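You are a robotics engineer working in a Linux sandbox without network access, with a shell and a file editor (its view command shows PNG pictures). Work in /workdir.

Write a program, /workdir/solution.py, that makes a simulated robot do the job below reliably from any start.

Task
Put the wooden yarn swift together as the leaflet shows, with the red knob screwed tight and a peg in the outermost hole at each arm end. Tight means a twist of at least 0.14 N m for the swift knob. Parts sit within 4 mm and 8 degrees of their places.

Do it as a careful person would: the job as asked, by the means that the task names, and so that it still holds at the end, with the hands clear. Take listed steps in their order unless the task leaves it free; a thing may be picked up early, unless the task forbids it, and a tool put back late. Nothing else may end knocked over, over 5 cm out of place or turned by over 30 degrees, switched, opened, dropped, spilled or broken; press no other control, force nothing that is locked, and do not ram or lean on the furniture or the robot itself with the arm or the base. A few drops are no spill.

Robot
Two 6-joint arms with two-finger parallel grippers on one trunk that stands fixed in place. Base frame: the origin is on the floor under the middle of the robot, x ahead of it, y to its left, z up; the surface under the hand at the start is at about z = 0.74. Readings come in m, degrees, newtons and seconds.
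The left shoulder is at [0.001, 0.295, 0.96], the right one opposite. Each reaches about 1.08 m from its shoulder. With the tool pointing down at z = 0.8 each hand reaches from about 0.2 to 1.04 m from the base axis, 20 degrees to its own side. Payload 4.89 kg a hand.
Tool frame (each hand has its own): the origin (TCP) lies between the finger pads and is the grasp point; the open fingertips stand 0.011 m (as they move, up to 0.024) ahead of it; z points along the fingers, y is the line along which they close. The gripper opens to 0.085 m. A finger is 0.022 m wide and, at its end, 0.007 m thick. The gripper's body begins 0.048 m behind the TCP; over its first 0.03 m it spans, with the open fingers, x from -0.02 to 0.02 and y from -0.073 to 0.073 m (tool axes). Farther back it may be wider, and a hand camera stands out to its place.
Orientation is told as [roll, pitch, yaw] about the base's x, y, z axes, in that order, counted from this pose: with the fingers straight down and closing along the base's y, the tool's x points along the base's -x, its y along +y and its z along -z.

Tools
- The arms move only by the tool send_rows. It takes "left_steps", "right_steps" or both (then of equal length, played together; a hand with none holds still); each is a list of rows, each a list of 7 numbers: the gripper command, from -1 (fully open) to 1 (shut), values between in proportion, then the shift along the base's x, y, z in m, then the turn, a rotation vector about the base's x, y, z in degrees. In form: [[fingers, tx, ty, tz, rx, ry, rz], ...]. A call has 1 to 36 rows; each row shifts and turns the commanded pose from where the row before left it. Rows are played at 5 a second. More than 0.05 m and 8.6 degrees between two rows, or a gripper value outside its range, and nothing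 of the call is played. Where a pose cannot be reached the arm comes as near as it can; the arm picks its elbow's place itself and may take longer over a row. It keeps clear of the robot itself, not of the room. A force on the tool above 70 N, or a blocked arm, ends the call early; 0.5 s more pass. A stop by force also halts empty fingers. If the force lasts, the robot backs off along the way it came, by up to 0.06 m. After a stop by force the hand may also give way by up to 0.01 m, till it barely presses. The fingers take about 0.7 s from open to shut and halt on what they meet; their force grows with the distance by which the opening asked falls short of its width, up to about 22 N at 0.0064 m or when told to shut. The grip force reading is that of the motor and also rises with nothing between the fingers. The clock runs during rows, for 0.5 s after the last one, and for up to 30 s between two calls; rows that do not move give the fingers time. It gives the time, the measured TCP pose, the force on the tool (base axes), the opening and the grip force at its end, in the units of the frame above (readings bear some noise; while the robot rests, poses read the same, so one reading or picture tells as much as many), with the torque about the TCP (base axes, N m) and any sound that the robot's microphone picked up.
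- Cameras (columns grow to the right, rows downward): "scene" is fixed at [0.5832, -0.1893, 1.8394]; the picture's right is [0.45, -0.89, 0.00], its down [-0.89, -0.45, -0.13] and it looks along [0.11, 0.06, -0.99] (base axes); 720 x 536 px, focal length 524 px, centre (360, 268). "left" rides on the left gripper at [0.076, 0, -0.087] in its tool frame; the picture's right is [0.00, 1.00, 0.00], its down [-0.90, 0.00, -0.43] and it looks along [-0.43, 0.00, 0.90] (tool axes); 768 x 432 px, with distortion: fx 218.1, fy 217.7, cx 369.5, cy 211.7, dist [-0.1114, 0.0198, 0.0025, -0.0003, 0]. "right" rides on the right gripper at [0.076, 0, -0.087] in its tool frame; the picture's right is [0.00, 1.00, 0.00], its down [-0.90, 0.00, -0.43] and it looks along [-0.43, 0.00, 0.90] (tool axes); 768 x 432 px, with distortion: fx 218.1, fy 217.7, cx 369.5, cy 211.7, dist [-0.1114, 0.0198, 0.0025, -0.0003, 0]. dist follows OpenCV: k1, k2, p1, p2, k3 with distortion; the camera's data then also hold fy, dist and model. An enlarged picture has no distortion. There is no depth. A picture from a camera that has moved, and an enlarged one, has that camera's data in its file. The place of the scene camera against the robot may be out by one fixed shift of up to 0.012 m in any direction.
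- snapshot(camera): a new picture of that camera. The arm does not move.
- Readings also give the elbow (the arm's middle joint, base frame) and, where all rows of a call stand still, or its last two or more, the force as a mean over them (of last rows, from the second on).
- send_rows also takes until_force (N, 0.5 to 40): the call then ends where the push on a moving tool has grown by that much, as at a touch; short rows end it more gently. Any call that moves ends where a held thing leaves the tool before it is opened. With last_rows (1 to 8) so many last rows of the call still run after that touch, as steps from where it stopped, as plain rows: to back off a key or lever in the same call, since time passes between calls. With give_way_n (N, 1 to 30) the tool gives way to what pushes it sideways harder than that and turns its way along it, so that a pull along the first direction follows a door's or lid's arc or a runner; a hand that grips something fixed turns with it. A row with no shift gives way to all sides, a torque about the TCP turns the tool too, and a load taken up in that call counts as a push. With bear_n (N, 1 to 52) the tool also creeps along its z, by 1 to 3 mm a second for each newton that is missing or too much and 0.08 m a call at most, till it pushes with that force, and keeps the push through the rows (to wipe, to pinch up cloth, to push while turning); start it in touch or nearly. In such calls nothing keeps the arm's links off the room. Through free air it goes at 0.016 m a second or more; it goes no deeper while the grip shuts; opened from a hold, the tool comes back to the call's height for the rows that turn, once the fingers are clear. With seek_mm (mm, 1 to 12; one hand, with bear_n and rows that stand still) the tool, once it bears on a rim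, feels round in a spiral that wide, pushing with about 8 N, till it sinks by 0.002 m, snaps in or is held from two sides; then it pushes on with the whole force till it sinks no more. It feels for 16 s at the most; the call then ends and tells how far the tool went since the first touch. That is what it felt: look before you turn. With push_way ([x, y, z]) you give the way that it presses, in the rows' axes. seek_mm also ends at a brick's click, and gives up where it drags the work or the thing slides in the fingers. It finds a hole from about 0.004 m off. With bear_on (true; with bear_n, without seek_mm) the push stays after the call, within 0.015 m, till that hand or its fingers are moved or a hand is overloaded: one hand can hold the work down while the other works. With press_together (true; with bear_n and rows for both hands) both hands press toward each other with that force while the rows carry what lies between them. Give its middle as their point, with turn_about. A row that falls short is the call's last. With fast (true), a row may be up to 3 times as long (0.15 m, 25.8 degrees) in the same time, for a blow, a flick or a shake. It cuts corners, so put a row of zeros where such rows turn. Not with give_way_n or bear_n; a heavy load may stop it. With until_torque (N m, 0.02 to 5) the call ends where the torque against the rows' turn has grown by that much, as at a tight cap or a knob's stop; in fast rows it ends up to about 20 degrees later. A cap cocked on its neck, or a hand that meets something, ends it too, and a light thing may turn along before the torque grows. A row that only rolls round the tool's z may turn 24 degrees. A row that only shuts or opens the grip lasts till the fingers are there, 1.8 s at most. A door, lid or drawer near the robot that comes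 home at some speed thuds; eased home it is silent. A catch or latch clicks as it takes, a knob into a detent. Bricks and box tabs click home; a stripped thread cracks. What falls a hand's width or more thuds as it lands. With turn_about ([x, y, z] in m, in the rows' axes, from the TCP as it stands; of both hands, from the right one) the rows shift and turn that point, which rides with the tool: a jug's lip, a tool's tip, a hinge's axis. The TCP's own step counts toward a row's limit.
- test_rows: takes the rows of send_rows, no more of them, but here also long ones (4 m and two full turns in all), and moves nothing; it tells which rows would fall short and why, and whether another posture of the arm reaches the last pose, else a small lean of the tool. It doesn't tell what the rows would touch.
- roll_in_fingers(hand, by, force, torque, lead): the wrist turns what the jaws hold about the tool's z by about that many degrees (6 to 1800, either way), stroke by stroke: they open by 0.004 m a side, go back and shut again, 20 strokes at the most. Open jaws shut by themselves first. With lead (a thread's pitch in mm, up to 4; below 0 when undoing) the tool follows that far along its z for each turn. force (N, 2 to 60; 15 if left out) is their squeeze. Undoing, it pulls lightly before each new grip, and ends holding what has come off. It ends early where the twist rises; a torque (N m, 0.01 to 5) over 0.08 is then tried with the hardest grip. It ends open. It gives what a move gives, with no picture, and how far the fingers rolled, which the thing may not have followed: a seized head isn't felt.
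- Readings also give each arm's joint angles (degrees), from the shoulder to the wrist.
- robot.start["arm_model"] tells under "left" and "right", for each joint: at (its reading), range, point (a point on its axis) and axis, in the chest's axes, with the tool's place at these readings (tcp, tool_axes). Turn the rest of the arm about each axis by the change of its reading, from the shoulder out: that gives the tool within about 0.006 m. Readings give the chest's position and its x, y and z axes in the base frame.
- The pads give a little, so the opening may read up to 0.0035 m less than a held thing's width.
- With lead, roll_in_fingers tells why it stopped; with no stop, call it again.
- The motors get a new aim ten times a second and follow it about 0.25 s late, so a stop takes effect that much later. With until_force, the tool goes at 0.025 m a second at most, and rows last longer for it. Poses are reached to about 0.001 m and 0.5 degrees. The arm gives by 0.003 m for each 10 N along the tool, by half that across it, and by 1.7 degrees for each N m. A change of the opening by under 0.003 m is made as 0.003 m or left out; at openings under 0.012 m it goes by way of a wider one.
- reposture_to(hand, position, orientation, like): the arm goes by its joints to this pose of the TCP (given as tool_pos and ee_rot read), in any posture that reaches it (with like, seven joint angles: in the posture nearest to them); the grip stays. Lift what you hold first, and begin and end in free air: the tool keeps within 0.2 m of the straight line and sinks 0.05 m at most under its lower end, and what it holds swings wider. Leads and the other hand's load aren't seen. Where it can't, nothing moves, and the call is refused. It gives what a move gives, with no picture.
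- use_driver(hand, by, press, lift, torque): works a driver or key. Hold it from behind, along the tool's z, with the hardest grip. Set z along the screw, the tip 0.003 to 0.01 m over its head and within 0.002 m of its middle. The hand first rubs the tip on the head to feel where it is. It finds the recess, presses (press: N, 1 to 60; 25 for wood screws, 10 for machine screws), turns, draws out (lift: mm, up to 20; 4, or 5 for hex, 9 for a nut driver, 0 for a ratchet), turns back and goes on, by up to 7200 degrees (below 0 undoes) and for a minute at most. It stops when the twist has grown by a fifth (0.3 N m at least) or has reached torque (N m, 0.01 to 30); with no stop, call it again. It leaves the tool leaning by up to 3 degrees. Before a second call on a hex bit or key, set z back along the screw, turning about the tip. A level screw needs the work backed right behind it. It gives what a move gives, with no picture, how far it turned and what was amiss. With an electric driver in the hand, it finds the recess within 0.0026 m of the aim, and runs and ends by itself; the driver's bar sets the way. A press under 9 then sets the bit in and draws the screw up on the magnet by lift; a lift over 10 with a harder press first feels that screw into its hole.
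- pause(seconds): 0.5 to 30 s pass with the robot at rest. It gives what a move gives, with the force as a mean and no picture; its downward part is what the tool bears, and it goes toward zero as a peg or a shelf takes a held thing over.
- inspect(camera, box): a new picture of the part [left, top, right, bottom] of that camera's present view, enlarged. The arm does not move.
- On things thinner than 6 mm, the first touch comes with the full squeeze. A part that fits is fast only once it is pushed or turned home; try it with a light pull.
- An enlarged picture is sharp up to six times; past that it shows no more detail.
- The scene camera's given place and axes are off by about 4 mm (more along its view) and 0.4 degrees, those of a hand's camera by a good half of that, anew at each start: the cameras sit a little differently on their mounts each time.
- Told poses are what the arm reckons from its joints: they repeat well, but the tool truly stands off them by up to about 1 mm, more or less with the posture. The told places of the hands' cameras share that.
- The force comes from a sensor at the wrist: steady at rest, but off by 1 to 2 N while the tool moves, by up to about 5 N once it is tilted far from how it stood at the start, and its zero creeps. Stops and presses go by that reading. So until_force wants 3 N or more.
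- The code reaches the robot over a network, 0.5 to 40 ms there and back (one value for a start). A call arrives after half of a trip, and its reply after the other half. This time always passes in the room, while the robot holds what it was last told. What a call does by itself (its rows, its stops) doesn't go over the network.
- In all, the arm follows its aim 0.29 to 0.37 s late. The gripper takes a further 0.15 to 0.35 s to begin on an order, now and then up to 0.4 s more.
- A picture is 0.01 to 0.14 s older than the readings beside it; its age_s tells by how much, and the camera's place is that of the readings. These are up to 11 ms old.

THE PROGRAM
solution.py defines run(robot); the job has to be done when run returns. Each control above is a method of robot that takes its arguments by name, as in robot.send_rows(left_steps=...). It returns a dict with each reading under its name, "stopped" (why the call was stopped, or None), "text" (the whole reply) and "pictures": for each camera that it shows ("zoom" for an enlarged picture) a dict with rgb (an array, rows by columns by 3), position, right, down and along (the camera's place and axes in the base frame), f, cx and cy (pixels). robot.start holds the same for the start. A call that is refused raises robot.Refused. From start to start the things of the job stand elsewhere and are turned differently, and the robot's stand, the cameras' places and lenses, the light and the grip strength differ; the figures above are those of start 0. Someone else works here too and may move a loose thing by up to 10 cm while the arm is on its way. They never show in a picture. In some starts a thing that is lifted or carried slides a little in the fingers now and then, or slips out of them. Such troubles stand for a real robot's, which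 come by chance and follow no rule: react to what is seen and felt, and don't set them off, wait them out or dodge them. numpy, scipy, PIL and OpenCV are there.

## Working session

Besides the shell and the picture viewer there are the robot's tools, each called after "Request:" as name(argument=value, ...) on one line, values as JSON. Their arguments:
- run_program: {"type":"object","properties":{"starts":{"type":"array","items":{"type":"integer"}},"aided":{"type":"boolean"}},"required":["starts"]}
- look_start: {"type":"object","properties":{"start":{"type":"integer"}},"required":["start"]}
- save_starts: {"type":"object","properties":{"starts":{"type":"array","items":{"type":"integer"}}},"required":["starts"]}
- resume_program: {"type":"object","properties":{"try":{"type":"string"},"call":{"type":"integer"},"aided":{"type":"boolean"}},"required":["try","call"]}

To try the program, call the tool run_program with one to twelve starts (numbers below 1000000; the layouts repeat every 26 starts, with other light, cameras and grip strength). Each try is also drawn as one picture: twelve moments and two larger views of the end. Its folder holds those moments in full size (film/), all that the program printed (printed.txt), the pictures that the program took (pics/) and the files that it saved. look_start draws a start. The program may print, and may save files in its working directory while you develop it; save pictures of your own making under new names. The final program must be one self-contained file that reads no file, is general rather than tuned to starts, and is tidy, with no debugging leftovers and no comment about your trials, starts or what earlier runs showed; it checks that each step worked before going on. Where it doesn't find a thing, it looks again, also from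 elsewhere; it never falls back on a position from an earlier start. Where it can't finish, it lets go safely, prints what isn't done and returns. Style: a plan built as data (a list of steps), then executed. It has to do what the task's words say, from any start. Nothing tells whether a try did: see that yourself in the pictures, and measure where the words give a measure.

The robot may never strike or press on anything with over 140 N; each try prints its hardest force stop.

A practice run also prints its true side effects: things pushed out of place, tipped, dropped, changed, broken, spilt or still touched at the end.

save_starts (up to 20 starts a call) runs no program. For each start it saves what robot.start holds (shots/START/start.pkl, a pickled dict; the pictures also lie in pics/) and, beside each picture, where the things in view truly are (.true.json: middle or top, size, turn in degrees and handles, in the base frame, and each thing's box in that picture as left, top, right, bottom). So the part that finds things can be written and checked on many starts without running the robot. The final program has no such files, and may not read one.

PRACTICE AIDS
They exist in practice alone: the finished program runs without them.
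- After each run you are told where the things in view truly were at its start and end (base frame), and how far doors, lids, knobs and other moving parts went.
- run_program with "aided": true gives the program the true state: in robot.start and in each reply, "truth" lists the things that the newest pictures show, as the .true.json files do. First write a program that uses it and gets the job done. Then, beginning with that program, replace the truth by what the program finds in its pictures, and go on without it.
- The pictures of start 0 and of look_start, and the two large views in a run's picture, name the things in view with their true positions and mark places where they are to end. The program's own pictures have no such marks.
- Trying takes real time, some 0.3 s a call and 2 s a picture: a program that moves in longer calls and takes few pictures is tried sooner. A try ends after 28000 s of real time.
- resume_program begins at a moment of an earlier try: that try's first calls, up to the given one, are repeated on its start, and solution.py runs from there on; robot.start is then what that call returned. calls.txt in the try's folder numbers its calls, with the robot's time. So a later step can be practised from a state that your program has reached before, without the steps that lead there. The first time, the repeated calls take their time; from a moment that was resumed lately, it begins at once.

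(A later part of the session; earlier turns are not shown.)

Request:
run_program(starts=[0,1,2,3,5,6,7,8,9,10])

```text
start 0: the program ran to its end; ended at 142 s after 77 calls; force stops 0; side effects: none; picture: runs/035_start0/film.png
truly, at the start (base frame, m): 
truly, at the end (base frame, m): 
== 0 find the parts (call 0, t 0, real 0)
== end 1 (call 12, t 9.8, real 43)
   CALIB [1.5 0.3 1. ] [0.06, 0.04, 0.15] bar [ 632.7 -338.9  739.9] yaw 89.1 sl 0.0 [0.72, 0.97, 1.0, 0.84, 0.97, 0.94]
   LOWER left 0.2 of 16 PEG
PROFILE right 0.2:12.7 0.1:16.9 -1.0:18.8 -3.2:19.4 -6.9:14.5
   LOWER left 13.8 of 16 PEG
PROFILE right 13.4:3.3 12.1:5.8 10.9:7.1 9.6:8.6 8.7:10.4 6.7:10.8 5.0:10.5 3.2:11.1 0.8:10.7 0.1:13.1 0.0:19.1 -1.7:19.1 -4.8:16.6 -7.0:16.8

start 1: the program ran to its end; ended at 151 s after 82 calls; force stops 0; side effects: none; picture: runs/035_start1/film.png
truly, at the start (base frame, m): 
truly, at the end (base frame, m): 
== 0 find the parts (call 0, t 0, real 0)
== end 1 (call 13, t 10.0, real 48)
   CALIB [ 1.8 -1.6  1. ] [-0.09, 0.13, -0.03] bar [ 741.3 -496.2  740.6] yaw 86.9 sl 0.0 [0.67, 0.96, 0.94, 0.7, 0.94, 0.97]
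   LOWER left -0.1 of 16 PEG
PROFILE right -0.1:4.6 -0.1:8.8 -0.1:13.1 -0.2:17.4 -1.8:17.6 -3.3:17.8 -5.6:17.1
   LOWER left 7.6 of 16 PEG
PROFILE right 7.6:4.3 6.2:6.4 4.0:6.1 2.5:6.4 -0.1:6.2 -0.2:8.7 -0.2:13.0 -0.2:16.4 -1.5:18.8 -3.8:17.5 -6.3:17.3

start 2: the program ran to its end; ended at 146 s after 82 calls; force stops 0; side effects: none; picture: runs/035_start2/film.png
truly, at the start (base frame, m): 
truly, at the end (base frame, m): swift foot with axle middle [0.846, -0.242, 0.781], turned -135.0 degrees; swift cross foot middle [0.801, 0.048, 0.752], turned -62.0 degrees; swift hub middle [0.992, 0.028, 0.751], turned 8.0 degrees; swift arm middle [0.66, 0.058, 0.749], turned -95.0 degrees; swift arm middle [0.687, -0.463, 0.749], turned -91.0 degrees; yarn peg middle [0.831, -0.457, 0.797], turned -98.0 degrees; yarn peg middle [0.824, -0.507, 0.797], turned -98.0 degrees; yarn peg middle [0.687, -0.573, 0.794], turned -51.0 degrees; yarn peg middle [0.689, -0.353, 0.794], turned -41.0 degrees; brass washer middle [0.765, -0.484, 0.755], turned -98.0 degrees; brass washer middle [0.754, -0.563, 0.755], turned -98.0 degrees; swift knob middle [0.82, 0.279, 0.753], turned 178.0 degrees; peg block middle [0.788, -0.527, 0.751], turned -98.0 degrees
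== 0 find the parts (call 0, t 0, real 0)
== end 1 (call 15, t 10.3, real 50)
   CALIB [ 0.5 -0.5 -3.2] [0.23, 0.01, -0.14] bar [ 687.4 -463.4  740.7] yaw 89.0 sl 0.0 [0.76, 0.94, 0.96, 0.82, 0.9, 0.96]
   LOWER left -0.0 of 16 PEG
PROFILE right -0.0:4.8 -0.0:9.9 -0.0:14.0 -0.8:15.9 -2.9:15.9 -4.9:16.1 -6.7:15.5
   LOWER left 12.7 of 16 PEG
PROFILE right 12.7:4.3 11.7:6.4 10.1:8.1 8.9:9.5 8.2:10.7 5.4:10.6 4.4:10.6 2.1:10.5 0.5:11.3 0.3:14.2 -1.1:16.9 -3.5:14.9 -6.4:15.6

start 3: the program ran to its end; ended at 143 s after 81 calls; force stops 0; side effects: none; picture: runs/035_start3/film.png
truly, at the start (base frame, m): 
truly, at the end (base frame, m): 
== 0 find the parts (call 0, t 0, real 0)
== end 1 (call 13, t 10.1, real 47)
   CALIB [0.  0.6 0. ] [-0.18, 0.38, 0.19] bar [ 669.1 -537.5  740.1] yaw 90.3 sl 0.0 [0.74, 0.93, 0.96, 0.89, 0.94, 0.97]
   LOWER left 13.4 of 16 PEG
PROFILE right 13.2:4.4 11.8:6.4 11.0:7.8 9.6:9.3 8.2:10.7 6.1:11.3 4.1:11.2 2.7:10.9 0.9:11.2 0.2:14.2 0.1:17.1 -2.8:16.5 -5.4:16.7
   LOWER left 0.2 of 16 PEG
PROFILE right 0.2:4.8 0.2:9.4 0.2:13.3 -0.1:17.2 -1.9:16.8 -3.7:17.3 -5.6:16.7

start 5: the program ran to its end; ended at 147 s after 81 calls; force stops 0; side effects: none; picture: runs/035_start5/film.png
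truly, at the start (base frame, m): 
truly, at the end (base frame, m): 
== 0 find the parts (call 0, t 0, real 0)
== end 1 (call 13, t 10.4, real 53)
   CALIB [-0.2  0.4  2. ] [0.02, 0.19, 0.09] bar [ 638.2 -448.2  740.9] yaw 90.1 sl 0.0 [0.68, 0.98, 0.93, 0.92, 0.96, 0.97]
   LOWER left 8.0 of 16 PEG
PROFILE right 8.0:5.4 7.5:8.3 5.5:8.3 3.6:7.9 1.2:8.3 -0.3:10.0 -0.8:13.6 -2.4:13.2 -3.9:13.7 -6.2:13.1
   LOWER left 13.0 of 16 PEG
PROFILE right 13.0:3.0 12.1:6.0 10.6:7.9 9.7:9.4 8.5:11.4 7.2:12.3 5.4:12.3 3.4:12.3 0.9:12.4 -0.3:13.3 -3.3:13.0 -4.3:13.7 -6.4:13.3

start 6: the program ran to its end; ended at 75 s after 36 calls; force stops 0; side effects: none; picture: runs/035_start6/film.png
truly, at the start (base frame, m): 
truly, at the end (base frame, m): 
== 0 find the parts (call 0, t 0, real 0)
== end 1 (call 14, t 10.2, real 56)
   CALIB [-2.5  0.8  4.1] [0.3, 0.1, 0.09] bar [ 645.3 -267.6  740.4] yaw 93.8 sl 0.0 [0.79, 0.95, 0.96, 0.86, 0.97, 0.95]
el(*goal[:3, 3], yaw), clear) @ inverse(hand.hold), mouth)
    ~~~~~~~~~~~~~~~~~~~^^^^^^^^^^^^^^^^^^^^^^^^^^^^^^^^^^^^^^^^^^^^^^^^^^^^^^^^^^^^^^^^^^^^^^^^^^^
  File "solution.py", line 1509, in look_past_load
    return self.travel(hand, pose)
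           ~~~~~~~~~~~^^^^^^^^^^^^
  File "solution.py", line 1190, in travel
    self.cross(hand, target)
    ~~~~~~~~~~^^^^^^^^^^^^^^
  File "solution.py", line 1198, in cross
    hand.move(start, end, target, pace=(25 if hand.held else 45) * MM)
    ~~~~~~~~~^^^^^^^^^^^^^^^^^^^^^^^^^^^^^^^^^^^^^^^^^^^^^^^^^^^^^^^^^
  File "solution.py", line 868, in move
    stopped = self.play(path + path[-1:] * 2)
  File "solution.py", line 852, in play
    self.check_hold()
    ~~~~~~~~~~~~~~~^^
  File "solution.py", line 861, in check_hold
    raise Trouble(f"the {lost.name} slipped out of the fingers")
<run_path>.Trouble: the peg slipped out of the fingers

start 7: the program ran to its end; ended at 144 s after 84 calls; force stops 0; side effects: none; picture: runs/035_start7/film.png
truly, at the start (base frame, m): 
truly, at the end (base frame, m): swift foot with axle middle [0.782, 0.074, 0.781], turned 99.0 degrees; swift cross foot middle [0.872, 0.013, 0.752], turned -93.0 degrees; swift hub middle [1.061, 0.057, 0.751], turned 139.0 degrees; swift arm middle [0.618, 0.08, 0.749], turned -90.0 degrees; swift arm middle [0.71, -0.389, 0.749], turned -89.0 degrees; yarn peg middle [0.866, -0.398, 0.797], turned -79.0 degrees; yarn peg middle [0.876, -0.447, 0.797], turned -79.0 degrees; yarn peg middle [0.712, -0.499, 0.794], turned -50.0 degrees; yarn peg middle [0.709, -0.279, 0.794], turned -30.0 degrees; brass washer middle [0.812, -0.445, 0.755], turned -79.0 degrees; brass washer middle [0.828, -0.523, 0.755], turned -79.0 degrees; swift knob middle [0.678, 0.119, 0.753], turned -179.0 degrees; peg block middle [0.849, -0.478, 0.751], turned -79.0 degrees; swift leaflet middle [1.075, -0.249, 0.873], turned -95.0 degrees
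== 0 find the parts (call 0, t 0, real 0)
== end 1 (call 12, t 5.0, real 40)
   CALIB [ 0.4 -1.  -1.5] [-0.17, -0.02, 0.1] bar [ 709.3 -389.1  740.2] yaw 90.7 sl 0.0 [0.9, 0.96, 0.92, 0.88, 0.97, 0.96]
   LOWER left 13.2 of 16 PEG
PROFILE right 13.2:2.9 12.5:5.7 11.5:7.6 10.2:9.4 9.1:10.9 8.3:13.0 5.8:12.6 4.2:13.4 2.1:13.6 0.3:13.4 0.2:17.3 -1.7:17.7 -3.5:17.9 -5.8:18.0
   LOWER left 9.5 of 16 PEG
PROFILE right 9.5:4.4 9.4:8.5 8.4:10.7 6.5:11.1 4.6:11.2 3.2:11.1 0.8:11.2 0.0:13.9 0.0:16.8 -1.4:17.8 -3.8:17.7 -6.2:17.8

start 8: the program ran to its end; ended at 156 s after 91 calls; force stops 0; side effects: none; picture: runs/035_start8/film.png
truly, at the start (base frame, m): 
truly, at the end (base frame, m): 
== 0 find the parts (call 0, t 0, real 0)
== end 1 (call 12, t 5.2, real 67)
   CALIB [-1.2  1.  -0.5] [0.03, 0.01, 0.16] bar [ 721.4 -442.9  740.5] yaw 90.9 sl 0.0 [0.68, 0.95, 0.95, 0.86, 1.0, 0.98]
   LOWER left 10.2 of 16 PEG
PROFILE right 10.2:4.8 10.1:8.8 8.8:10.9 7.9:12.4 5.6:12.3 4.8:12.3 2.7:11.9 0.4:12.3 -0.2:15.6 -1.9:17.6 -3.6:17.8 -5.0:17.5
   LOWER left 9.4 of 16 PEG
PROFILE right 9.4:3.9 9.4:8.0 8.7:10.3 7.2:11.6 5.7:11.5 2.9:10.5 1.2:11.4 0.1:13.0 0.1:16.9 0.1:20.5 -2.1:21.1 -3.3:21.6 -5.2:21.6

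start 9: the program ran to its end; ended at 161 s after 87 calls; force stops 0; side effects: none; picture: runs/035_start9/film.png
truly, at the start (base frame, m): 
truly, at the end (base frame, m): 
== 0 find the parts (call 0, t 0, real 0)
== end 1 (call 13, t 10.3, real 69)
   CALIB [0.4 0.8 3.1] [-0.09, -0.11, -0.01] bar [ 703.5 -440.9  740.6] yaw 88.2 sl 0.0 [0.76, 0.95, 0.94, 0.95, 0.97, 0.98]
   LOWER left 9.2 of 16 PEG
PROFILE right 9.2:4.6 8.7:8.1 6.9:9.1 4.5:9.0 3.0:9.3 0.9:9.3 0.0:11.6 0.0:15.7 0.0:20.0 -0.1:24.0 -1.8:23.7 -3.4:24.6 -4.7:24.2 -7.4:24.1
   LOWER left 0.0 of 16 PEG
PROFILE right 0.0:4.8 0.0:9.0 -0.1:13.1 -0.1:17.1 -0.1:21.4 -0.1:25.5 -0.3:28.8 -2.2:29.5 -3.2:29.6 -5.2:30.3

start 10: the program ran to its end; ended at 158 s after 89 calls; force stops 0; side effects: none; picture: runs/035_start10/film.png
truly, at the start (base frame, m): 
truly, at the end (base frame, m): swift foot with axle middle [0.835, -0.32, 0.781], turned 178.0 degrees; swift cross foot middle [0.863, 0.031, 0.752], turned -117.0 degrees; swift hub middle [0.76, -0.254, 0.751], turned 110.0 degrees; swift arm middle [0.651, 0.02, 0.749], turned -94.0 degrees; swift arm middle [0.611, -0.474, 0.749], turned -90.0 degrees; yarn peg middle [0.762, -0.435, 0.797], turned -76.0 degrees; yarn peg middle [0.775, -0.483, 0.797], turned -76.0 degrees; yarn peg middle [0.61, -0.585, 0.794], turned -60.0 degrees; yarn peg middle [0.612, -0.365, 0.794], turned -41.0 degrees; brass washer middle [0.711, -0.484, 0.755], turned -76.0 degrees; brass washer middle [0.731, -0.562, 0.755], turned -76.0 degrees; swift knob middle [0.802, 0.239, 0.753], turned -80.0 degrees; peg block middle [0.749, -0.515, 0.751], turned -76.0 degrees
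== 0 find the parts (call 0, t 0, real 0)
== end 1 (call 13, t 10.6, real 52)
   CALIB [ 3.   0.4 -3.6] [0.24, -0.1, 0.18] bar [ 610.3 -474.7  740.9] yaw 89.5 sl 0.0 [0.63, 0.96, 1.0, 0.89, 0.94, 1.0]
   LOWER left 8.8 of 16 PEG
PROFILE right 8.8:5.2 8.4:9.4 7.2:9.5 4.8:9.6 2.9:10.1 0.8:10.0 0.3:13.6 0.3:17.3 -0.9:18.3 -3.3:18.1 -4.6:19.1 -7.4:19.2
   LOWER left 12.8 of 16 PEG
PROFILE right 12.8:5.3 11.5:7.5 10.3:8.7 9.3:10.2 7.9:12.1 6.2:12.3 4.1:11.9 2.6:11.7 0.2:11.7 0.1:15.5 -0.8:18.5 -3.0:18.0 -5.2:17.8
```

```bash
cd /workdir; ls; wc -l src/*; cat build.sh; cat src/a_geometry.py src/b_shapes.py
```

```text
build.sh
data
pics
runs
scratch
shots
solution.py
src
start0
  107 src/a_geometry.py
  316 src/b_shapes.py
  238 src/c_vision.py
  100 src/d_map.py
  165 src/e_hand.py
  227 src/f_bench.py
  199 src/g_looking.py
  321 src/h_steps.py
   37 src/i_plan.py
 1710 total
#!/bin/bash
# usage: build.sh [final | dev [run_dir step [extra.py]]]
cd /workdir; cat src/*.py > solution.py
if [ "$1" != final ]; then cat scratch/hook.py >> solution.py
 [ -n "$2" ] && [ "$2" != - ] && echo "RESUME = ('/workdir/runs/$2', $3)" >> solution.py
 [ -n "$4" ] && cat $4 >> solution.py
fi
mkdir -p /tmp/b; cd /tmp/b; python /workdir/solution.py
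"""Put the wooden yarn swift together as its leaflet shows.

The hand cameras find every part by fitting its outline to the picture. A plan (a list of
steps) then builds the swift on a spot that both arms reach. Each step looks, grips, measures
how the part sits in the fingers, feels it into its seat and checks the result.

Lengths are in metres and angles in degrees. A pose is a 4 x 4 matrix in the base frame.
"""
import itertools
from collections import namedtuple

import cv2
import numpy as np
from scipy.spatial.transform import Rotation

MM = 0.001
UP = np.array([0.0, 0.0, 1.0])
TABLE = 0.74


class Trouble(Exception):
    """A step went wrong in a way that another try may mend."""


class Stuck(Exception):
    """The job cannot be carried further."""


# ---------------------------------------------------------------- poses

def pose_of(position=(0, 0, 0), rotation=None):
    pose = np.eye(4)
    pose[:3, 3] = position
    if rotation is not None:
        pose[:3, :3] = rotation
    return pose


def turn(vector):
    """The rotation matrix of a rotation vector."""
    return Rotation.from_rotvec(np.asarray(vector, float), degrees=True).as_matrix()


def turn_between(start, end):
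    """The rotation vector that takes one rotation matrix to another."""
    return Rotation.from_matrix(end @ start.T).as_rotvec(degrees=True)


def level(x, y, z, yaw=0.0):
    return pose_of((x, y, z), turn(UP * yaw))


def nudge(pose, step):
    """The pose after a shift and a turn (six numbers) in its own axes."""
    return pose @ pose_of(step[:3], turn(step[3:6]))


def shifted(pose, shift):
    return pose_of(shift) @ pose


def raised(pose, height):
    return shifted(pose, UP * height)


def inverse(pose):
    return np.linalg.inv(pose)


def apply(pose, points):
    return np.asarray(points, float) @ pose[:3, :3].T + pose[:3, 3]


def unit(vectors):
    return vectors / (np.linalg.norm(vectors, axis=-1, keepdims=True) + 1e-12)


def ramp(values, zero, one):
    return np.clip((values - zero) / (one - zero), 0, 1)


def bearing(vector):
    return np.degrees(np.arctan2(vector[1], vector[0]))


def along(yaw):
    return np.array([np.cos(np.radians(yaw)), np.sin(np.radians(yaw)), 0.0])


def yaw_of(pose):
    return bearing(pose[:3, 0])


def wrap(angle, period=360.0):
    return (angle + period / 2) % period - period / 2


def slant(pose):
    """How far the z axis of a pose stands off the vertical."""
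    return np.degrees(np.arccos(np.clip(pose[2, 2], -1, 1)))


def apart(a, b):
    """The level distance between two poses."""
    return np.linalg.norm(a[:2, 3] - b[:2, 3])


# ---------------------------------------------------------------- shapes

# How the colour (log brightness, log red/green, log green/blue) changes on crossing an edge
# outward. ANY takes a change of whatever kind.
ANY, RED, YELLOW, HOLE, PAPER = range(5)
CHANGE = np.array([[0, 0, 0], [0, -2, 0], [0, 0, -1.5], [0.3, 1.4, 0], [-0.8, 1.5, 2]], np.float32)

Edges = namedtuple("Edges", "points tangents outward kinds groups")


def edges_of(points, tangents, outward, kinds, group):
    count = len(points)
    return Edges(points, np.broadcast_to(tangents, (count, 3)), np.broadcast_to(outward, (count, 3)),
                 np.broadcast_to(kinds, count), np.full(count, group, "U8"))


def join(parts):
    return Edges(*(np.concatenate(column) for column in zip(*parts)))


def choose(edges, keep):
    return Edges(*(column[keep] for column in edges))


def line_edge(a, b, outward, kind, group, spacing=4 * MM):
    a, b = np.asarray(a, float), np.asarray(b, float)
    count = max(2, int(np.linalg.norm(b - a) / spacing))
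    shares = (np.arange(count) + 0.5) / count
    return edges_of(a + np.outer(shares, b - a), unit(b - a), outward, kind, group)


def ring(radius):
    """Outward and tangent directions round a level circle."""
    angles = np.linspace(0, 2 * np.pi, int(np.clip(radius / MM * 4, 24, 64)), endpoint=False)
    outward = np.stack([np.cos(angles), np.sin(angles), 0 * angles], 1)
    return outward, np.cross(UP, outward)


def crossing(starts, rays, low, high):
    """The stretch of each ray that lies between the bounds on all the given axes."""
    rays = np.where(np.abs(rays) < 1e-9, 1e-9, rays)
    first, second = (low - starts) / rays, (high - starts) / rays
    return np.minimum(first, second).max(-1), np.maximum(first, second).min(-1)


class Piece:
    """Part of a shape. It may show edges, block the sight and take up room."""

    def outline(self, eye):
        return []

    def hides(self, points, eye):
        return np.zeros(len(points), bool)

    def distance(self, points):
        return np.full(points.shape[:-1], np.inf)


class Block(Piece):
    """A box between two corners."""

    def __init__(self, low, high):
        self.low, self.high = np.array(low) * MM, np.array(high) * MM

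    def hides(self, points, eye):
        enter, leave = crossing(points, eye - points, self.low + 0.2 * MM, self.high - 0.2 * MM)
        return np.maximum(enter, 0) < np.minimum(leave, 1)

    def distance(self, points):
        return np.linalg.norm(np.maximum(0, np.maximum(self.low - points, points - self.high)), axis=-1)


class Prism(Piece):
    """A profile in the x-z plane (counter-clockwise, a group name for each side), drawn along y."""

    def __init__(self, profile, groups, width, kind):
        self.profile, self.groups = np.array(profile, float) * MM, groups
        self.half, self.kind = width * MM / 2, kind

    def outline(self, eye):
        corners = np.insert(self.profile, 1, 0, axis=1)
        runs = np.roll(corners, -1, 0) - corners
        normals = unit(np.cross(runs, [0, 1, 0])) * -1
        facing = np.einsum("ij,ij->i", normals, eye - corners) > 0
        found = []
        for i, (corner, run, group) in enumerate(zip(corners, runs, self.groups)):
            for side in (np.array([0, 1, 0]), np.array([0, -1, 0])):
                start, side_seen = corner + side * self.half, eye @ side > self.half
                if facing[i] or side_seen:
                    kind = ANY if facing[i] and side_seen else self.kind
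                    outward = side if facing[i] else normals[i]
                    found.append(line_edge(start, start + run, outward, kind, group))
            convex = runs[i] @ normals[i - 1] < 0
            both = facing[i] and facing[i - 1]
            if both or (convex and (facing[i] or facing[i - 1])):
                names = {group, self.groups[i - 1]}
                name = "end" if "notch" not in names else "lip" if corner[2] == corners[:, 2].max() else "notch"
                kind = self.kind if name == "end" and not both else ANY
                across = np.array([0, self.half, 0])
                outward = normals[i - 1] if facing[i] else normals[i]
                found.append(line_edge(corner - across, corner + across, outward, kind, name, 2.5 * MM))
        return found


class Lathe(Piece):
    """A turned body on a vertical axis; the profile lists (radius, height) from the bottom up."""

    def __init__(self, profile, kind, group="body", at=(0, 0, 0), creases=()):
        self.profile, self.at = np.array(profile, float) * MM, np.array(at, float) * MM
        self.kind, self.group, self.creases = kind, group, creases

    def hides(self, points, eye):
        starts, rays = points - self.at, eye - points
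        a = np.sum(rays[:, :2] ** 2, 1) + 1e-12
        b = np.sum(starts[:, :2] * rays[:, :2], 1)
        hidden = np.zeros(len(points), bool)
        for (r0, z0), (r1, z1) in zip(self.profile, self.profile[1:]):
            if z1 > z0:
                spread = b * b - a * (np.sum(starts[:, :2] ** 2, 1) - (min(r0, r1) - 0.2 * MM) ** 2)
                root = np.sqrt(np.maximum(spread, 0))
                enter, leave = crossing(starts[:, 2:], rays[:, 2:], z0 + 0.1 * MM, z1 - 0.1 * MM)
                enter, leave = np.maximum(enter, (-b - root) / a), np.minimum(leave, (-b + root) / a)
                hidden |= (spread > 0) & (np.maximum(enter, 0) < np.minimum(leave, 1))
        return hidden

    def distance(self, points):
        local, (radii, heights) = points - self.at, self.profile.T
        beside = np.linalg.norm(local[..., :2], axis=-1) - radii.max()
        beyond = np.maximum(heights[0] - local[..., 2], local[..., 2] - heights[-1])
        return np.hypot(np.maximum(beside, 0), np.maximum(beyond, 0))

    def outline(self, eye):
        eye = eye - self.at
        profile = np.vstack([[0, self.profile[0, 1]], self.profile, [0, self.profile[-1, 1]]])
        runs = np.diff(profile, axis=0)
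        normals = unit(np.stack([runs[:, 1], -runs[:, 0]], 1))
        found = []
        for i, (radius, height) in enumerate(self.profile):
            outward, tangents = ring(radius)
            points = outward * radius + UP * height
            faces = [outward * n[0] + UP * n[1] for n in normals[i:i + 2]]
            below, above = (np.sum(face * (eye - points), 1) > 0 for face in faces)
            rim = (below != above) & (runs[i + 1] @ normals[i] < 0)
            crease = below & above & (i in self.creases)
            edges = edges_of(points + self.at, tangents, faces[0] + faces[1],
                             np.where(rim, self.kind, ANY), self.group)
            found.append(choose(edges, rim | crease))
        for (r0, z0), (r1, z1), (nr, nz) in zip(profile, profile[1:], normals):
            cosine = (r0 - nz * (eye[2] - z0) / nr) / np.hypot(*eye[:2]) if z1 - z0 > 2 * MM else 1
            if abs(cosine) < 1:
                for sign in (1, -1):
                    side = along(bearing(eye) + sign * np.degrees(np.arccos(cosine)))
                    found.append(line_edge(self.at + side * r0 + UP * z0, self.at + side * r1 + UP * z1,
                                           side, self.kind, self.group, 1.5 * MM))
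        return found


class Hole(Piece):
    """The round mouth of a hole in a face that looks up (or down, with way = -1)."""

    def __init__(self, at, diameter, group="hole", kind=HOLE, way=1):
        self.at, self.radius = np.array(at, float) * MM, diameter * MM / 2
        self.group, self.kind, self.way = group, kind, way

    def outline(self, eye):
        outward, tangents = ring(self.radius)
        edges = edges_of(self.at + outward * self.radius, tangents, outward, self.kind, self.group)
        return [edges] if (eye - self.at)[2] * self.way > 0 else []


class Sheet(Piece):
    """A sheet of paper that leans back on a stand."""

    def __init__(self, corners):
        self.corners = np.array(corners, float) * MM

    def outline(self, eye):
        middle = self.corners.mean(0)
        return [line_edge(a, b, unit((a + b) / 2 - middle), PAPER, "body", 8 * MM)
                for a, b in zip(self.corners[:3], self.corners[1:])]

    def distance(self, points):
        top, bottom = self.corners[:2]
        front = unit(np.cross(bottom - top, [0, 1, 0])) * -1
        gaps = [(points - bottom) @ front, -points[..., 0], np.abs(points[..., 1]) - top[1], points[..., 2] - top[2]]
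        return np.maximum(np.max(gaps, 0), 0)


class Shape:
    """A rigid thing: its pieces, and the size of the upright box round it (x, y, height)."""

    def __init__(self, size, *pieces, round_=False):
        self.size, self.pieces, self.round = np.array(size, float) * MM, pieces, round_
        self.height = self.size[2]

    def hides(self, pose, points, eye):
        back = inverse(pose)
        points, eye = apply(back, points), apply(back, eye)
        return np.any([piece.hides(points, eye) for piece in self.pieces], 0)

    def outline(self, pose, eye):
        """The edges seen from the eye, in the thing's own axes."""
        near = apply(inverse(pose), eye)
        edges = join([edge for piece in self.pieces for edge in piece.outline(near)])
        return choose(edges, ~self.hides(pose, apply(pose, edges.points), eye))

    def distance(self, pose, points):
        points = apply(inverse(pose), points)
        return np.min([piece.distance(points) for piece in self.pieces], 0)

    def hull(self):
        """Points along the edges of the box round the thing, or round its rims."""
        if self.round:
            rim = ring(self.size[0] / 2)[0][::4] * self.size[0] / 2
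        else:
            xs, half = np.linspace(-0.5, 0.5, int(self.size[0] / 0.01)) * self.size[0], self.size[1] / 2
            rim = np.array([(x, y, 0) for x in xs for y in (-half, half)])
        return np.vstack([rim + UP * z for z in np.linspace(0, self.height, 2 + int(self.height / 0.025))])


class Member(Piece):
    """A whole shape as a piece of a bigger one."""

    def __init__(self, shape, pose):
        self.shape, self.pose = shape, pose

    def outline(self, eye):
        edges, rotation = self.shape.outline(self.pose, eye), self.pose[:3, :3]
        return [Edges(apply(self.pose, edges.points), edges.tangents @ rotation.T, edges.outward @ rotation.T,
                      np.where(edges.kinds == HOLE, HOLE, ANY), edges.groups)]

    def hides(self, points, eye):
        return self.shape.hides(self.pose, points, eye)


def group(base, members):
    """Several (shape, pose) pairs as one shape that has its origin at the base pose."""
    return Shape((0, 0, 0), *(Member(shape, inverse(base) @ pose) for shape, pose in members))


def bar(length, width, height, notch, notch_up, *extras):
    """A bar along x with a half-lap notch in its middle."""
    end, gap, half = length / 2, notch / 2, height / 2
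    if notch_up:
        profile = [(-end, 0), (end, 0), (end, height), (gap, height), (gap, half), (-gap, half),
                   (-gap, height), (-end, height)]
        groups = ["side", "end", "side", "notch", "notch", "notch", "side", "end"]
    else:
        profile = [(-end, 0), (-gap, 0), (-gap, half), (gap, half), (gap, 0), (end, 0),
                   (end, height), (-end, height)]
        groups = ["side", "notch", "notch", "notch", "side", "end", "side", "end"]
    web = (0, half) if notch_up else (half, height)
    return Shape((length, width, height), Prism(profile, groups, width, RED),
                 Block((-end, -width / 2, 0), (-gap, width / 2, height)),
                 Block((gap, -width / 2, 0), (end, width / 2, height)),
                 Block((-gap - 1, -width / 2, web[0]), (gap + 1, width / 2, web[1])), *extras)


def sockets():
    return [Hole((side * x, 0, 18), 10.7, "sockets") for side in (1, -1) for x in (110, 150, 190)]


# The kit, in millimetres. Each thing has its origin in the middle of its underside.
PIN = Shape((8, 8, 83.3), Lathe([(4, 12), (4, 81.5), (3, 83.3)], ANY, "pin", creases=(2,)), round_=True)
PIN_FOOT = bar(300, 35.75, 24, 36.9, True, *PIN.pieces)
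CROSS_FOOT = bar(300, 35.75, 24, 36.9, False, Hole((0, 0, 24), 9.4))
LOWER_ARM = bar(419.7, 29.8, 18, 30.8, True, Hole((0, 0, 9), 9.1), *sockets())
UPPER_ARM = bar(419.7, 29.8, 18, 30.8, False, Hole((0, 0, 18), 9.1), *sockets())
SPACER = Shape((41.6, 41.6, 22), Lathe([(20.5, 0), (20.8, 0.3), (20.8, 21.7), (20.5, 22)], RED, creases=(3,)),
               Hole((0, 0, 22), 9), round_=True)
WASHER = Shape((32, 32, 3), Lathe([(15.7, 0), (16, 0.3), (16, 2.7), (15.7, 3)], YELLOW),
               Hole((0, 0, 3), 9, kind=ANY), round_=True)
KNOB = Shape((34, 34, 26), Lathe([(10.6, 0), (10.6, 7), (17, 7), (17, 21), (13, 26)], RED, creases=(4,)),
             round_=True)
PEG = Shape((16, 16, 102), Lathe([(3.9, 0), (4.8, 2.3), (4.8, 16), (8, 16), (8, 86), (6.7, 90), (8.3, 96),
                                  (5.8, 102)], ANY), round_=True)
RACK = Shape((104, 200, 22),
             Prism([(-52, 0), (52, 0), (52, 22), (12, 22), (12, 4), (-52, 4)],
                   ["side", "end", "side", "notch", "side", "end"], 200, YELLOW),
             Block((-52, -100, 0), (52, 100, 4)), Block((12, -100, 0), (52, 100, 22)),
             *(Block((-50.5, y - 7, 0), (-8.5, y + 7, 14)) for y in (40, -40)))
RACK_PEGS = [level(32 * MM, y * MM, 6 * MM) for y in (75, 25, -25, -75)]
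RACK_WASHERS = [level(-29.5 * MM, y * MM, 14 * MM) for y in (40, -40)]
LEAFLET = Shape((148, 420, 265), Sheet([(148, 210, 265), (0, 210, 8), (0, -210, 8), (148, -210, 265)]))

PITCH = 1.25 * MM

# How the bars are turned against the pin foot, in the order in which they go on.
YAWS = {PIN_FOOT: 0, CROSS_FOOT: 90, LOWER_ARM: 45, UPPER_ARM: 135}


def reach_of_fingers(opening):
    """How far the fingertips stand ahead of the TCP."""
    return np.interp(opening / MM, [15, 30, 45, 60, 85], [23.6, 22.7, 20.9, 18.0, 10.0]) * MM


def gripper_shape(opening):
    """The gripper as it blocks its own camera's sight, in the tool's axes."""
    inner, tip = opening / MM / 2 - 0.5, reach_of_fingers(opening) / MM + 1
    blocks = [Block((-40, -40, -140), (40, 40, -70)), Block((-21, -40, -75), (21, 40, -46))]
    for side in (1, -1):
        for half, outer, front in ((12.5, inner + 14, tip), (18, 80, tip - 36)):
            near, far = sorted((side * inner, side * outer))
            blocks.append(Block((-half, near, -90), (half, far, front)))
    return Shape((0, 0, 0), *blocks)


def gripper_hull(opening):
    """Balls (x, y, z and radius in the tool's axes) that cover fingers, body, camera and wrist."""
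    inner, tip = opening / MM / 2, reach_of_fingers(opening) / MM
    balls = [(x, side * (inner + share * thick), tip - back, 0)
             for back, half, thick in ((0, 11, 7), (10, 11, 8), (22, 11, 10), (34, 13, 14), (46, 19, 25), (58, 19, 35))
             for x in np.linspace(-half, half, 5) for share in (0, 0.5, 1) for side in (1, -1)]
    balls += [(x, y, z, 8) for x in (-12, 0, 12) for y in np.linspace(-65, 65, 11) for z in (-56, -70)]
    balls += [(0, 0, -115, 45), (0, 0, -150, 45), (0, 0, -190, 48), (0, 0, -242, 65), (80, 0, -98, 33)]
    return np.array(balls) * MM
```

```bash
cd /workdir; cat src/c_vision.py
```

```text
# ---------------------------------------------------------------- pictures

class View:
    """One picture, with the camera's true pose and the things that may block its sight."""

    def __init__(self, picture, mount=np.eye(4), blockers=()):
        axes = np.stack([picture["right"], picture["down"], picture["along"]], 1)
        self.told = pose_of(picture["position"], Rotation.from_matrix(axes).as_matrix())
        self.pose, self.blockers = self.told @ mount, list(blockers)
        self.focal = np.array([picture["f"], picture.get("fy", picture["f"])])
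        self.centre = np.array([picture["cx"], picture["cy"]])
        self.distortion = picture.get("dist")
        self.rgb = np.asarray(picture["rgb"], np.float32)
        self.size = np.array(self.rgb.shape[1::-1])
        self.smoothed = {}

    @property
    def eye(self):
        return self.pose[:3, 3]

    def project(self, points, camera=None):
        seen = apply(inverse(self.pose if camera is None else camera), points)
        depth = np.maximum(seen[..., 2], 1e-3)
        x, y = seen[..., 0] / depth, seen[..., 1] / depth
        if self.distortion is not None:
            k1, k2, p1, p2, k3 = self.distortion
            r2 = x * x + y * y
            gain = 1 + r2 * (k1 + r2 * (k2 + r2 * k3))
            x, y = (x * gain + 2 * p1 * x * y + p2 * (r2 + 2 * x * x),
                    y * gain + p1 * (r2 + 2 * y * y) + 2 * p2 * x * y)
        return np.stack([x, y], -1) * self.focal + self.centre

    def pixel_size(self, point):
        return max(apply(inverse(self.pose), point)[2], 0.03) / self.focal[0]

    def shows(self, points, others=()):
        pixels = self.project(points)
        shown = np.all((pixels > 3) & (pixels < self.size - 4), -1)
        for shape, pose in [*self.blockers, *others]:
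            shown &= ~shape.hides(pose, points, self.eye)
        return shown

    def sample(self, pixels, blur):
        """The colours at the pixels, smoothed over about so many pixels."""
        blur = round(2 * max(blur, 0.5)) / 2
        if blur not in self.smoothed:
            self.smoothed[blur] = cv2.GaussianBlur(self.rgb, (0, 0), blur)
        flat = pixels.reshape(-1, 2).astype(np.float32)
        padded = np.pad(flat, ((0, 1024 - len(flat) % 1024), (0, 0))).reshape(-1, 1024, 2)
        colours = cv2.remap(self.smoothed[blur], padded, None, cv2.INTER_LINEAR, borderMode=cv2.BORDER_REPLICATE)
        return colours.reshape(-1, 3)[:len(flat)].reshape(*pixels.shape[:-1], 3)

    def edges(self, shape, pose, others=()):
        """The edges of a thing that this picture shows, with their pixels and outward normals."""
        edges = shape.outline(pose, self.eye)
        edges = choose(edges, self.shows(apply(pose, edges.points), others))
        behind = apply(pose, edges.points + edges.outward * MM)
        behind += unit(behind - self.eye) * 0.25
        for other, place in others:
            backed = other.hides(place, behind, self.eye) & (edges.kinds != HOLE)
            edges = edges._replace(kinds=np.where(backed, ANY, edges.kinds))
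        pixels = self.project(apply(pose, edges.points))
        ahead, outside = (self.project(apply(pose, edges.points + way * 0.1 * MM)) - pixels
                          for way in (edges.tangents, edges.outward))
        normals = unit(ahead[:, ::-1] * [1, -1])
        return edges, pixels, normals * np.where(np.sum(normals * outside, 1) < 0, -1, 1)[:, None]


def hues(rgb):
    """Log brightness, log red/green and log green/blue; light and shade hardly change the last two."""
    logs = np.log(rgb + 8)
    return np.stack([logs.mean(-1), logs[..., 0] - logs[..., 1], logs[..., 1] - logs[..., 2]], -1)


def contrast(inner, outer, kinds):
    """How well the colours on the two sides of edges suit their kinds, from 0 to 1."""
    step = hues(outer) - hues(inner)
    strength = np.where(kinds == ANY, np.linalg.norm(step * [1, 2, 2], axis=-1) * 0.8,
                        np.maximum(np.sum(step * CHANGE[kinds], -1), 0))
    return strength / (strength + 0.3)


def group_weights(edges):
    """Weights that keep long edges from outvoting small features."""
    _, index, counts = np.unique(edges.groups, return_inverse=True, return_counts=True)
    weights = counts[index] ** -0.5
    return weights / weights.sum()


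def search(views, shape, pose, reach, turn_reach=0.0, others=()):
    """The best match among poses shifted in the thing's own x and y and turned about its z."""
    sights = []
    for view in views:
        edges, _, normals = view.edges(shape, pose, others)
        if len(normals) >= 12:
            pick = np.linspace(0, len(normals) - 1, min(len(normals), 240)).astype(int)
            sights.append((view, choose(edges, pick), normals[pick], view.pixel_size(pose[:3, 3])))
    if not sights:
        return pose
    reach = np.broadcast_to(reach, 2)
    step = max(min(pixel for *_, pixel in sights), np.sqrt(reach.prod()) / 12)
    radius = max(np.linalg.norm(edges.points[:, :2], axis=1).max() for _, edges, *_ in sights)
    turns = np.linspace(-turn_reach, turn_reach, 2 * int(np.ceil(np.radians(turn_reach) * radius / step / 1.5)) + 1)
    xs, ys = (np.linspace(-r, r, 2 * int(np.ceil(r / step)) + 1) for r in reach)
    shifts = np.array([(x, y, 0) for x in xs for y in ys])
    scores = np.zeros((len(turns), len(shifts)))
    for (view, edges, normals, pixel), (row, yaw) in itertools.product(sights, enumerate(turns)):
        width = max(1.2, step / pixel)
        pixels = view.project(apply(pose, edges.points @ turn(UP * yaw).T + shifts[:, None]))
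        scores[row] += contrast(view.sample(pixels - width * normals, 0.6 * width),
                                view.sample(pixels + width * normals, 0.6 * width), edges.kinds) @ group_weights(edges)
    row, column = np.unravel_index(scores.argmax(), scores.shape)
    return pose @ level(*shifts[column], turns[row])


Matches = namedtuple("Matches", "edges normals pixels offsets strengths")


def match(view, shape, pose, window, others=(), sharp=False):
    """For each edge point, the picture's edge within so many pixels along its normal."""
    edges, pixels, normals = view.edges(shape, pose, others)
    offsets = np.linspace(-window, window, 21)
    width = max(1.2, window / 4)
    tangents = normals[:, None, ::-1] * [1, -1]
    line = pixels[:, None] + offsets[:, None] * normals[:, None]
    inner, outer = (np.mean([view.sample(line + side * width * normals[:, None] + t * tangents, 0.6 * width)
                             for t in (-1.5, 0, 1.5)], 0) for side in (-1, 1))
    kinds = edges.kinds[:, None]
    suited = contrast(inner, outer, kinds * 0 + ANY if sharp else kinds)
    response = suited / (1 - suited)
    if sharp:
        step = outer - inner
        response = np.where(kinds == HOLE, step @ (1.07, -0.93, 0.07), np.linalg.norm(step, axis=-1))
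    best = np.argmax(response * np.exp(-0.3 * (offsets / window) ** 2), 1)
    rows, inside = np.arange(len(best)), np.clip(best, 1, len(offsets) - 2)
    before, peak, after = (response[rows, inside + k] for k in (-1, 0, 1))
    vertex = np.clip(0.5 * (before - after) / np.minimum(before - 2 * peak + after, -1e-6), -1, 1)
    found = offsets[inside] + vertex * (offsets[1] - offsets[0])
    return Matches(edges, normals, pixels + found[:, None] * normals, found, suited[rows, best] * (best == inside))


def misfit(view, matches, pose, camera=None):
    """The distances in pixels between a thing's edges and their matches."""
    return np.sum((view.project(apply(pose, matches.edges.points), camera) - matches.pixels) * matches.normals, 1)


def solve(gaps, values, all_matches, window):
    """Robust Gauss-Newton: shrink gaps(values), with a unit prior that draws the values to zero."""
    trust = np.concatenate([40 * m.strengths ** 2 * group_weights(m.edges) for m in all_matches])
    for softness in np.geomspace(window, window / 3, 5):
        now = gaps(values)
        slopes = np.stack([(gaps(values + step) - now) / 1e-3 for step in np.eye(len(values)) * 1e-3], 1)
        weighted = slopes.T * trust / (1 + (now / softness) ** 2) ** 2
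        values = values - np.linalg.solve(weighted @ slopes + np.eye(len(values)), weighted @ now + values)
    return values


def windows(view, pose, play):
    """Ever narrower search windows in pixels, from the play of a first guess down."""
    widest = max(4.0, play / view.pixel_size(pose[:3, 3]))
    return list(zip(np.geomspace(widest, 3.0, 4), [False] * 4)) + [(3.0, True), (2.5, True)]


Fit = namedtuple("Fit", "pose score marks")


def marks_of(views, shape, pose, others=()):
    """The share of edge points that the pictures confirm, in all and for each group of edges."""
    hits, groups = [], []
    for view in views:
        slack = max(1.2, 0.35 * MM / view.pixel_size(pose[:3, 3]))
        both = [match(view, shape, pose, 2.5 * slack, others, sharp) for sharp in (False, True)]
        hits.append(np.max([(np.abs(m.offsets) < slack) * ramp(m.strengths, 0.1, 0.28) for m in both], 0))
        groups.append(both[0].edges.groups)
    hits, groups = np.concatenate(hits), np.concatenate(groups)
    marks = {str(name): hits[groups == name].mean() for name in set(groups) if np.sum(groups == name) >= 8}
    return Fit(pose, float(np.mean(list(marks.values()))) if marks else 0.0, marks)


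def refine(views, shape, guess, spread, play=2 * MM, others=(), prior=None):
    """Fit a pose to the pictures. It may leave the prior by about the spread (shifts in mm, turns)."""
    prior = guess if prior is None else prior
    scale = np.array(spread, float) * [MM, MM, MM, 1, 1, 1]
    free = scale > 0
    offset = inverse(prior) @ guess
    start = np.concatenate([offset[:3, 3], turn_between(np.eye(3), offset[:3, :3])])
    values = start[free] / scale[free]

    def placed(numbers):
        step = np.zeros(6)
        step[free] = numbers * scale[free]
        return nudge(prior, step)

    for stage in zip(*(windows(view, guess, play) for view in views)):
        found = [(view, match(view, shape, placed(values), window, others, sharp))
                 for view, (window, sharp) in zip(views, stage)]
        found = [(view, matches) for view, matches in found if len(matches.pixels) >= 8]
        if not found:
            return Fit(guess, 0.0, {})
        values = solve(lambda v: np.concatenate([misfit(view, matches, placed(v)) for view, matches in found]),
                       values, [matches for _, matches in found], max(window for window, _ in stage))
    return marks_of(views, shape, placed(values), others)


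def locate(views, shape, guess, reach, turn_reach=0.0, height=0.5, others=()):
    """Find a thing that stands level near a guess; its height may be off by so many millimetres."""
    rough = search(views, shape, guess, reach, turn_reach, others)
    return refine(views, shape, rough, (6, 6, height, 0, 0, turn_reach), max(2 * MM, np.max(reach) / 6), others)


def calibrate(views, shape, guess, others):
    """The error of a camera's mount, and the pose of a level bar that its pictures show."""
    scale = np.array([3 * MM] * 3 + [0.3] * 3 + [10 * MM, 10 * MM, 3 * MM, 2.0])

    def poses(numbers):
        step = numbers * scale
        return nudge(np.eye(4), step[:6]), guess @ level(*step[6:])

    def gaps(numbers):
        mount, pose = poses(numbers)
        return np.concatenate([misfit(view, matches, pose, view.told @ mount) for view, matches in zip(views, found)])

    alone = [max((locate([view], shape, raised(guess, lift), 10 * MM, 2, 3, others) for lift in (0, 5 * MM, -5 * MM)),
                 key=lambda fit: fit.score) for view in views]
    found = [match(view, shape, fit.pose, 3.0, others, True) for view, fit in zip(views, alone)]
    found = [matches._replace(strengths=matches.strengths * fit.score ** 2) for matches, fit in zip(found, alone)]
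    values = np.zeros(10)
    for window in (60, 20, 6):
        values = solve(gaps, values, found, window)
    for window in (4.0, 3.0, 2.5):
        mount, pose = poses(values)
        for view in views:
            view.pose = view.told @ mount
        found = [match(view, shape, pose, window, others, True) for view in views]
        values = solve(gaps, values, found, window)
    return poses(values)[0], [marks_of([view], shape, pose, others) for view in views]
```

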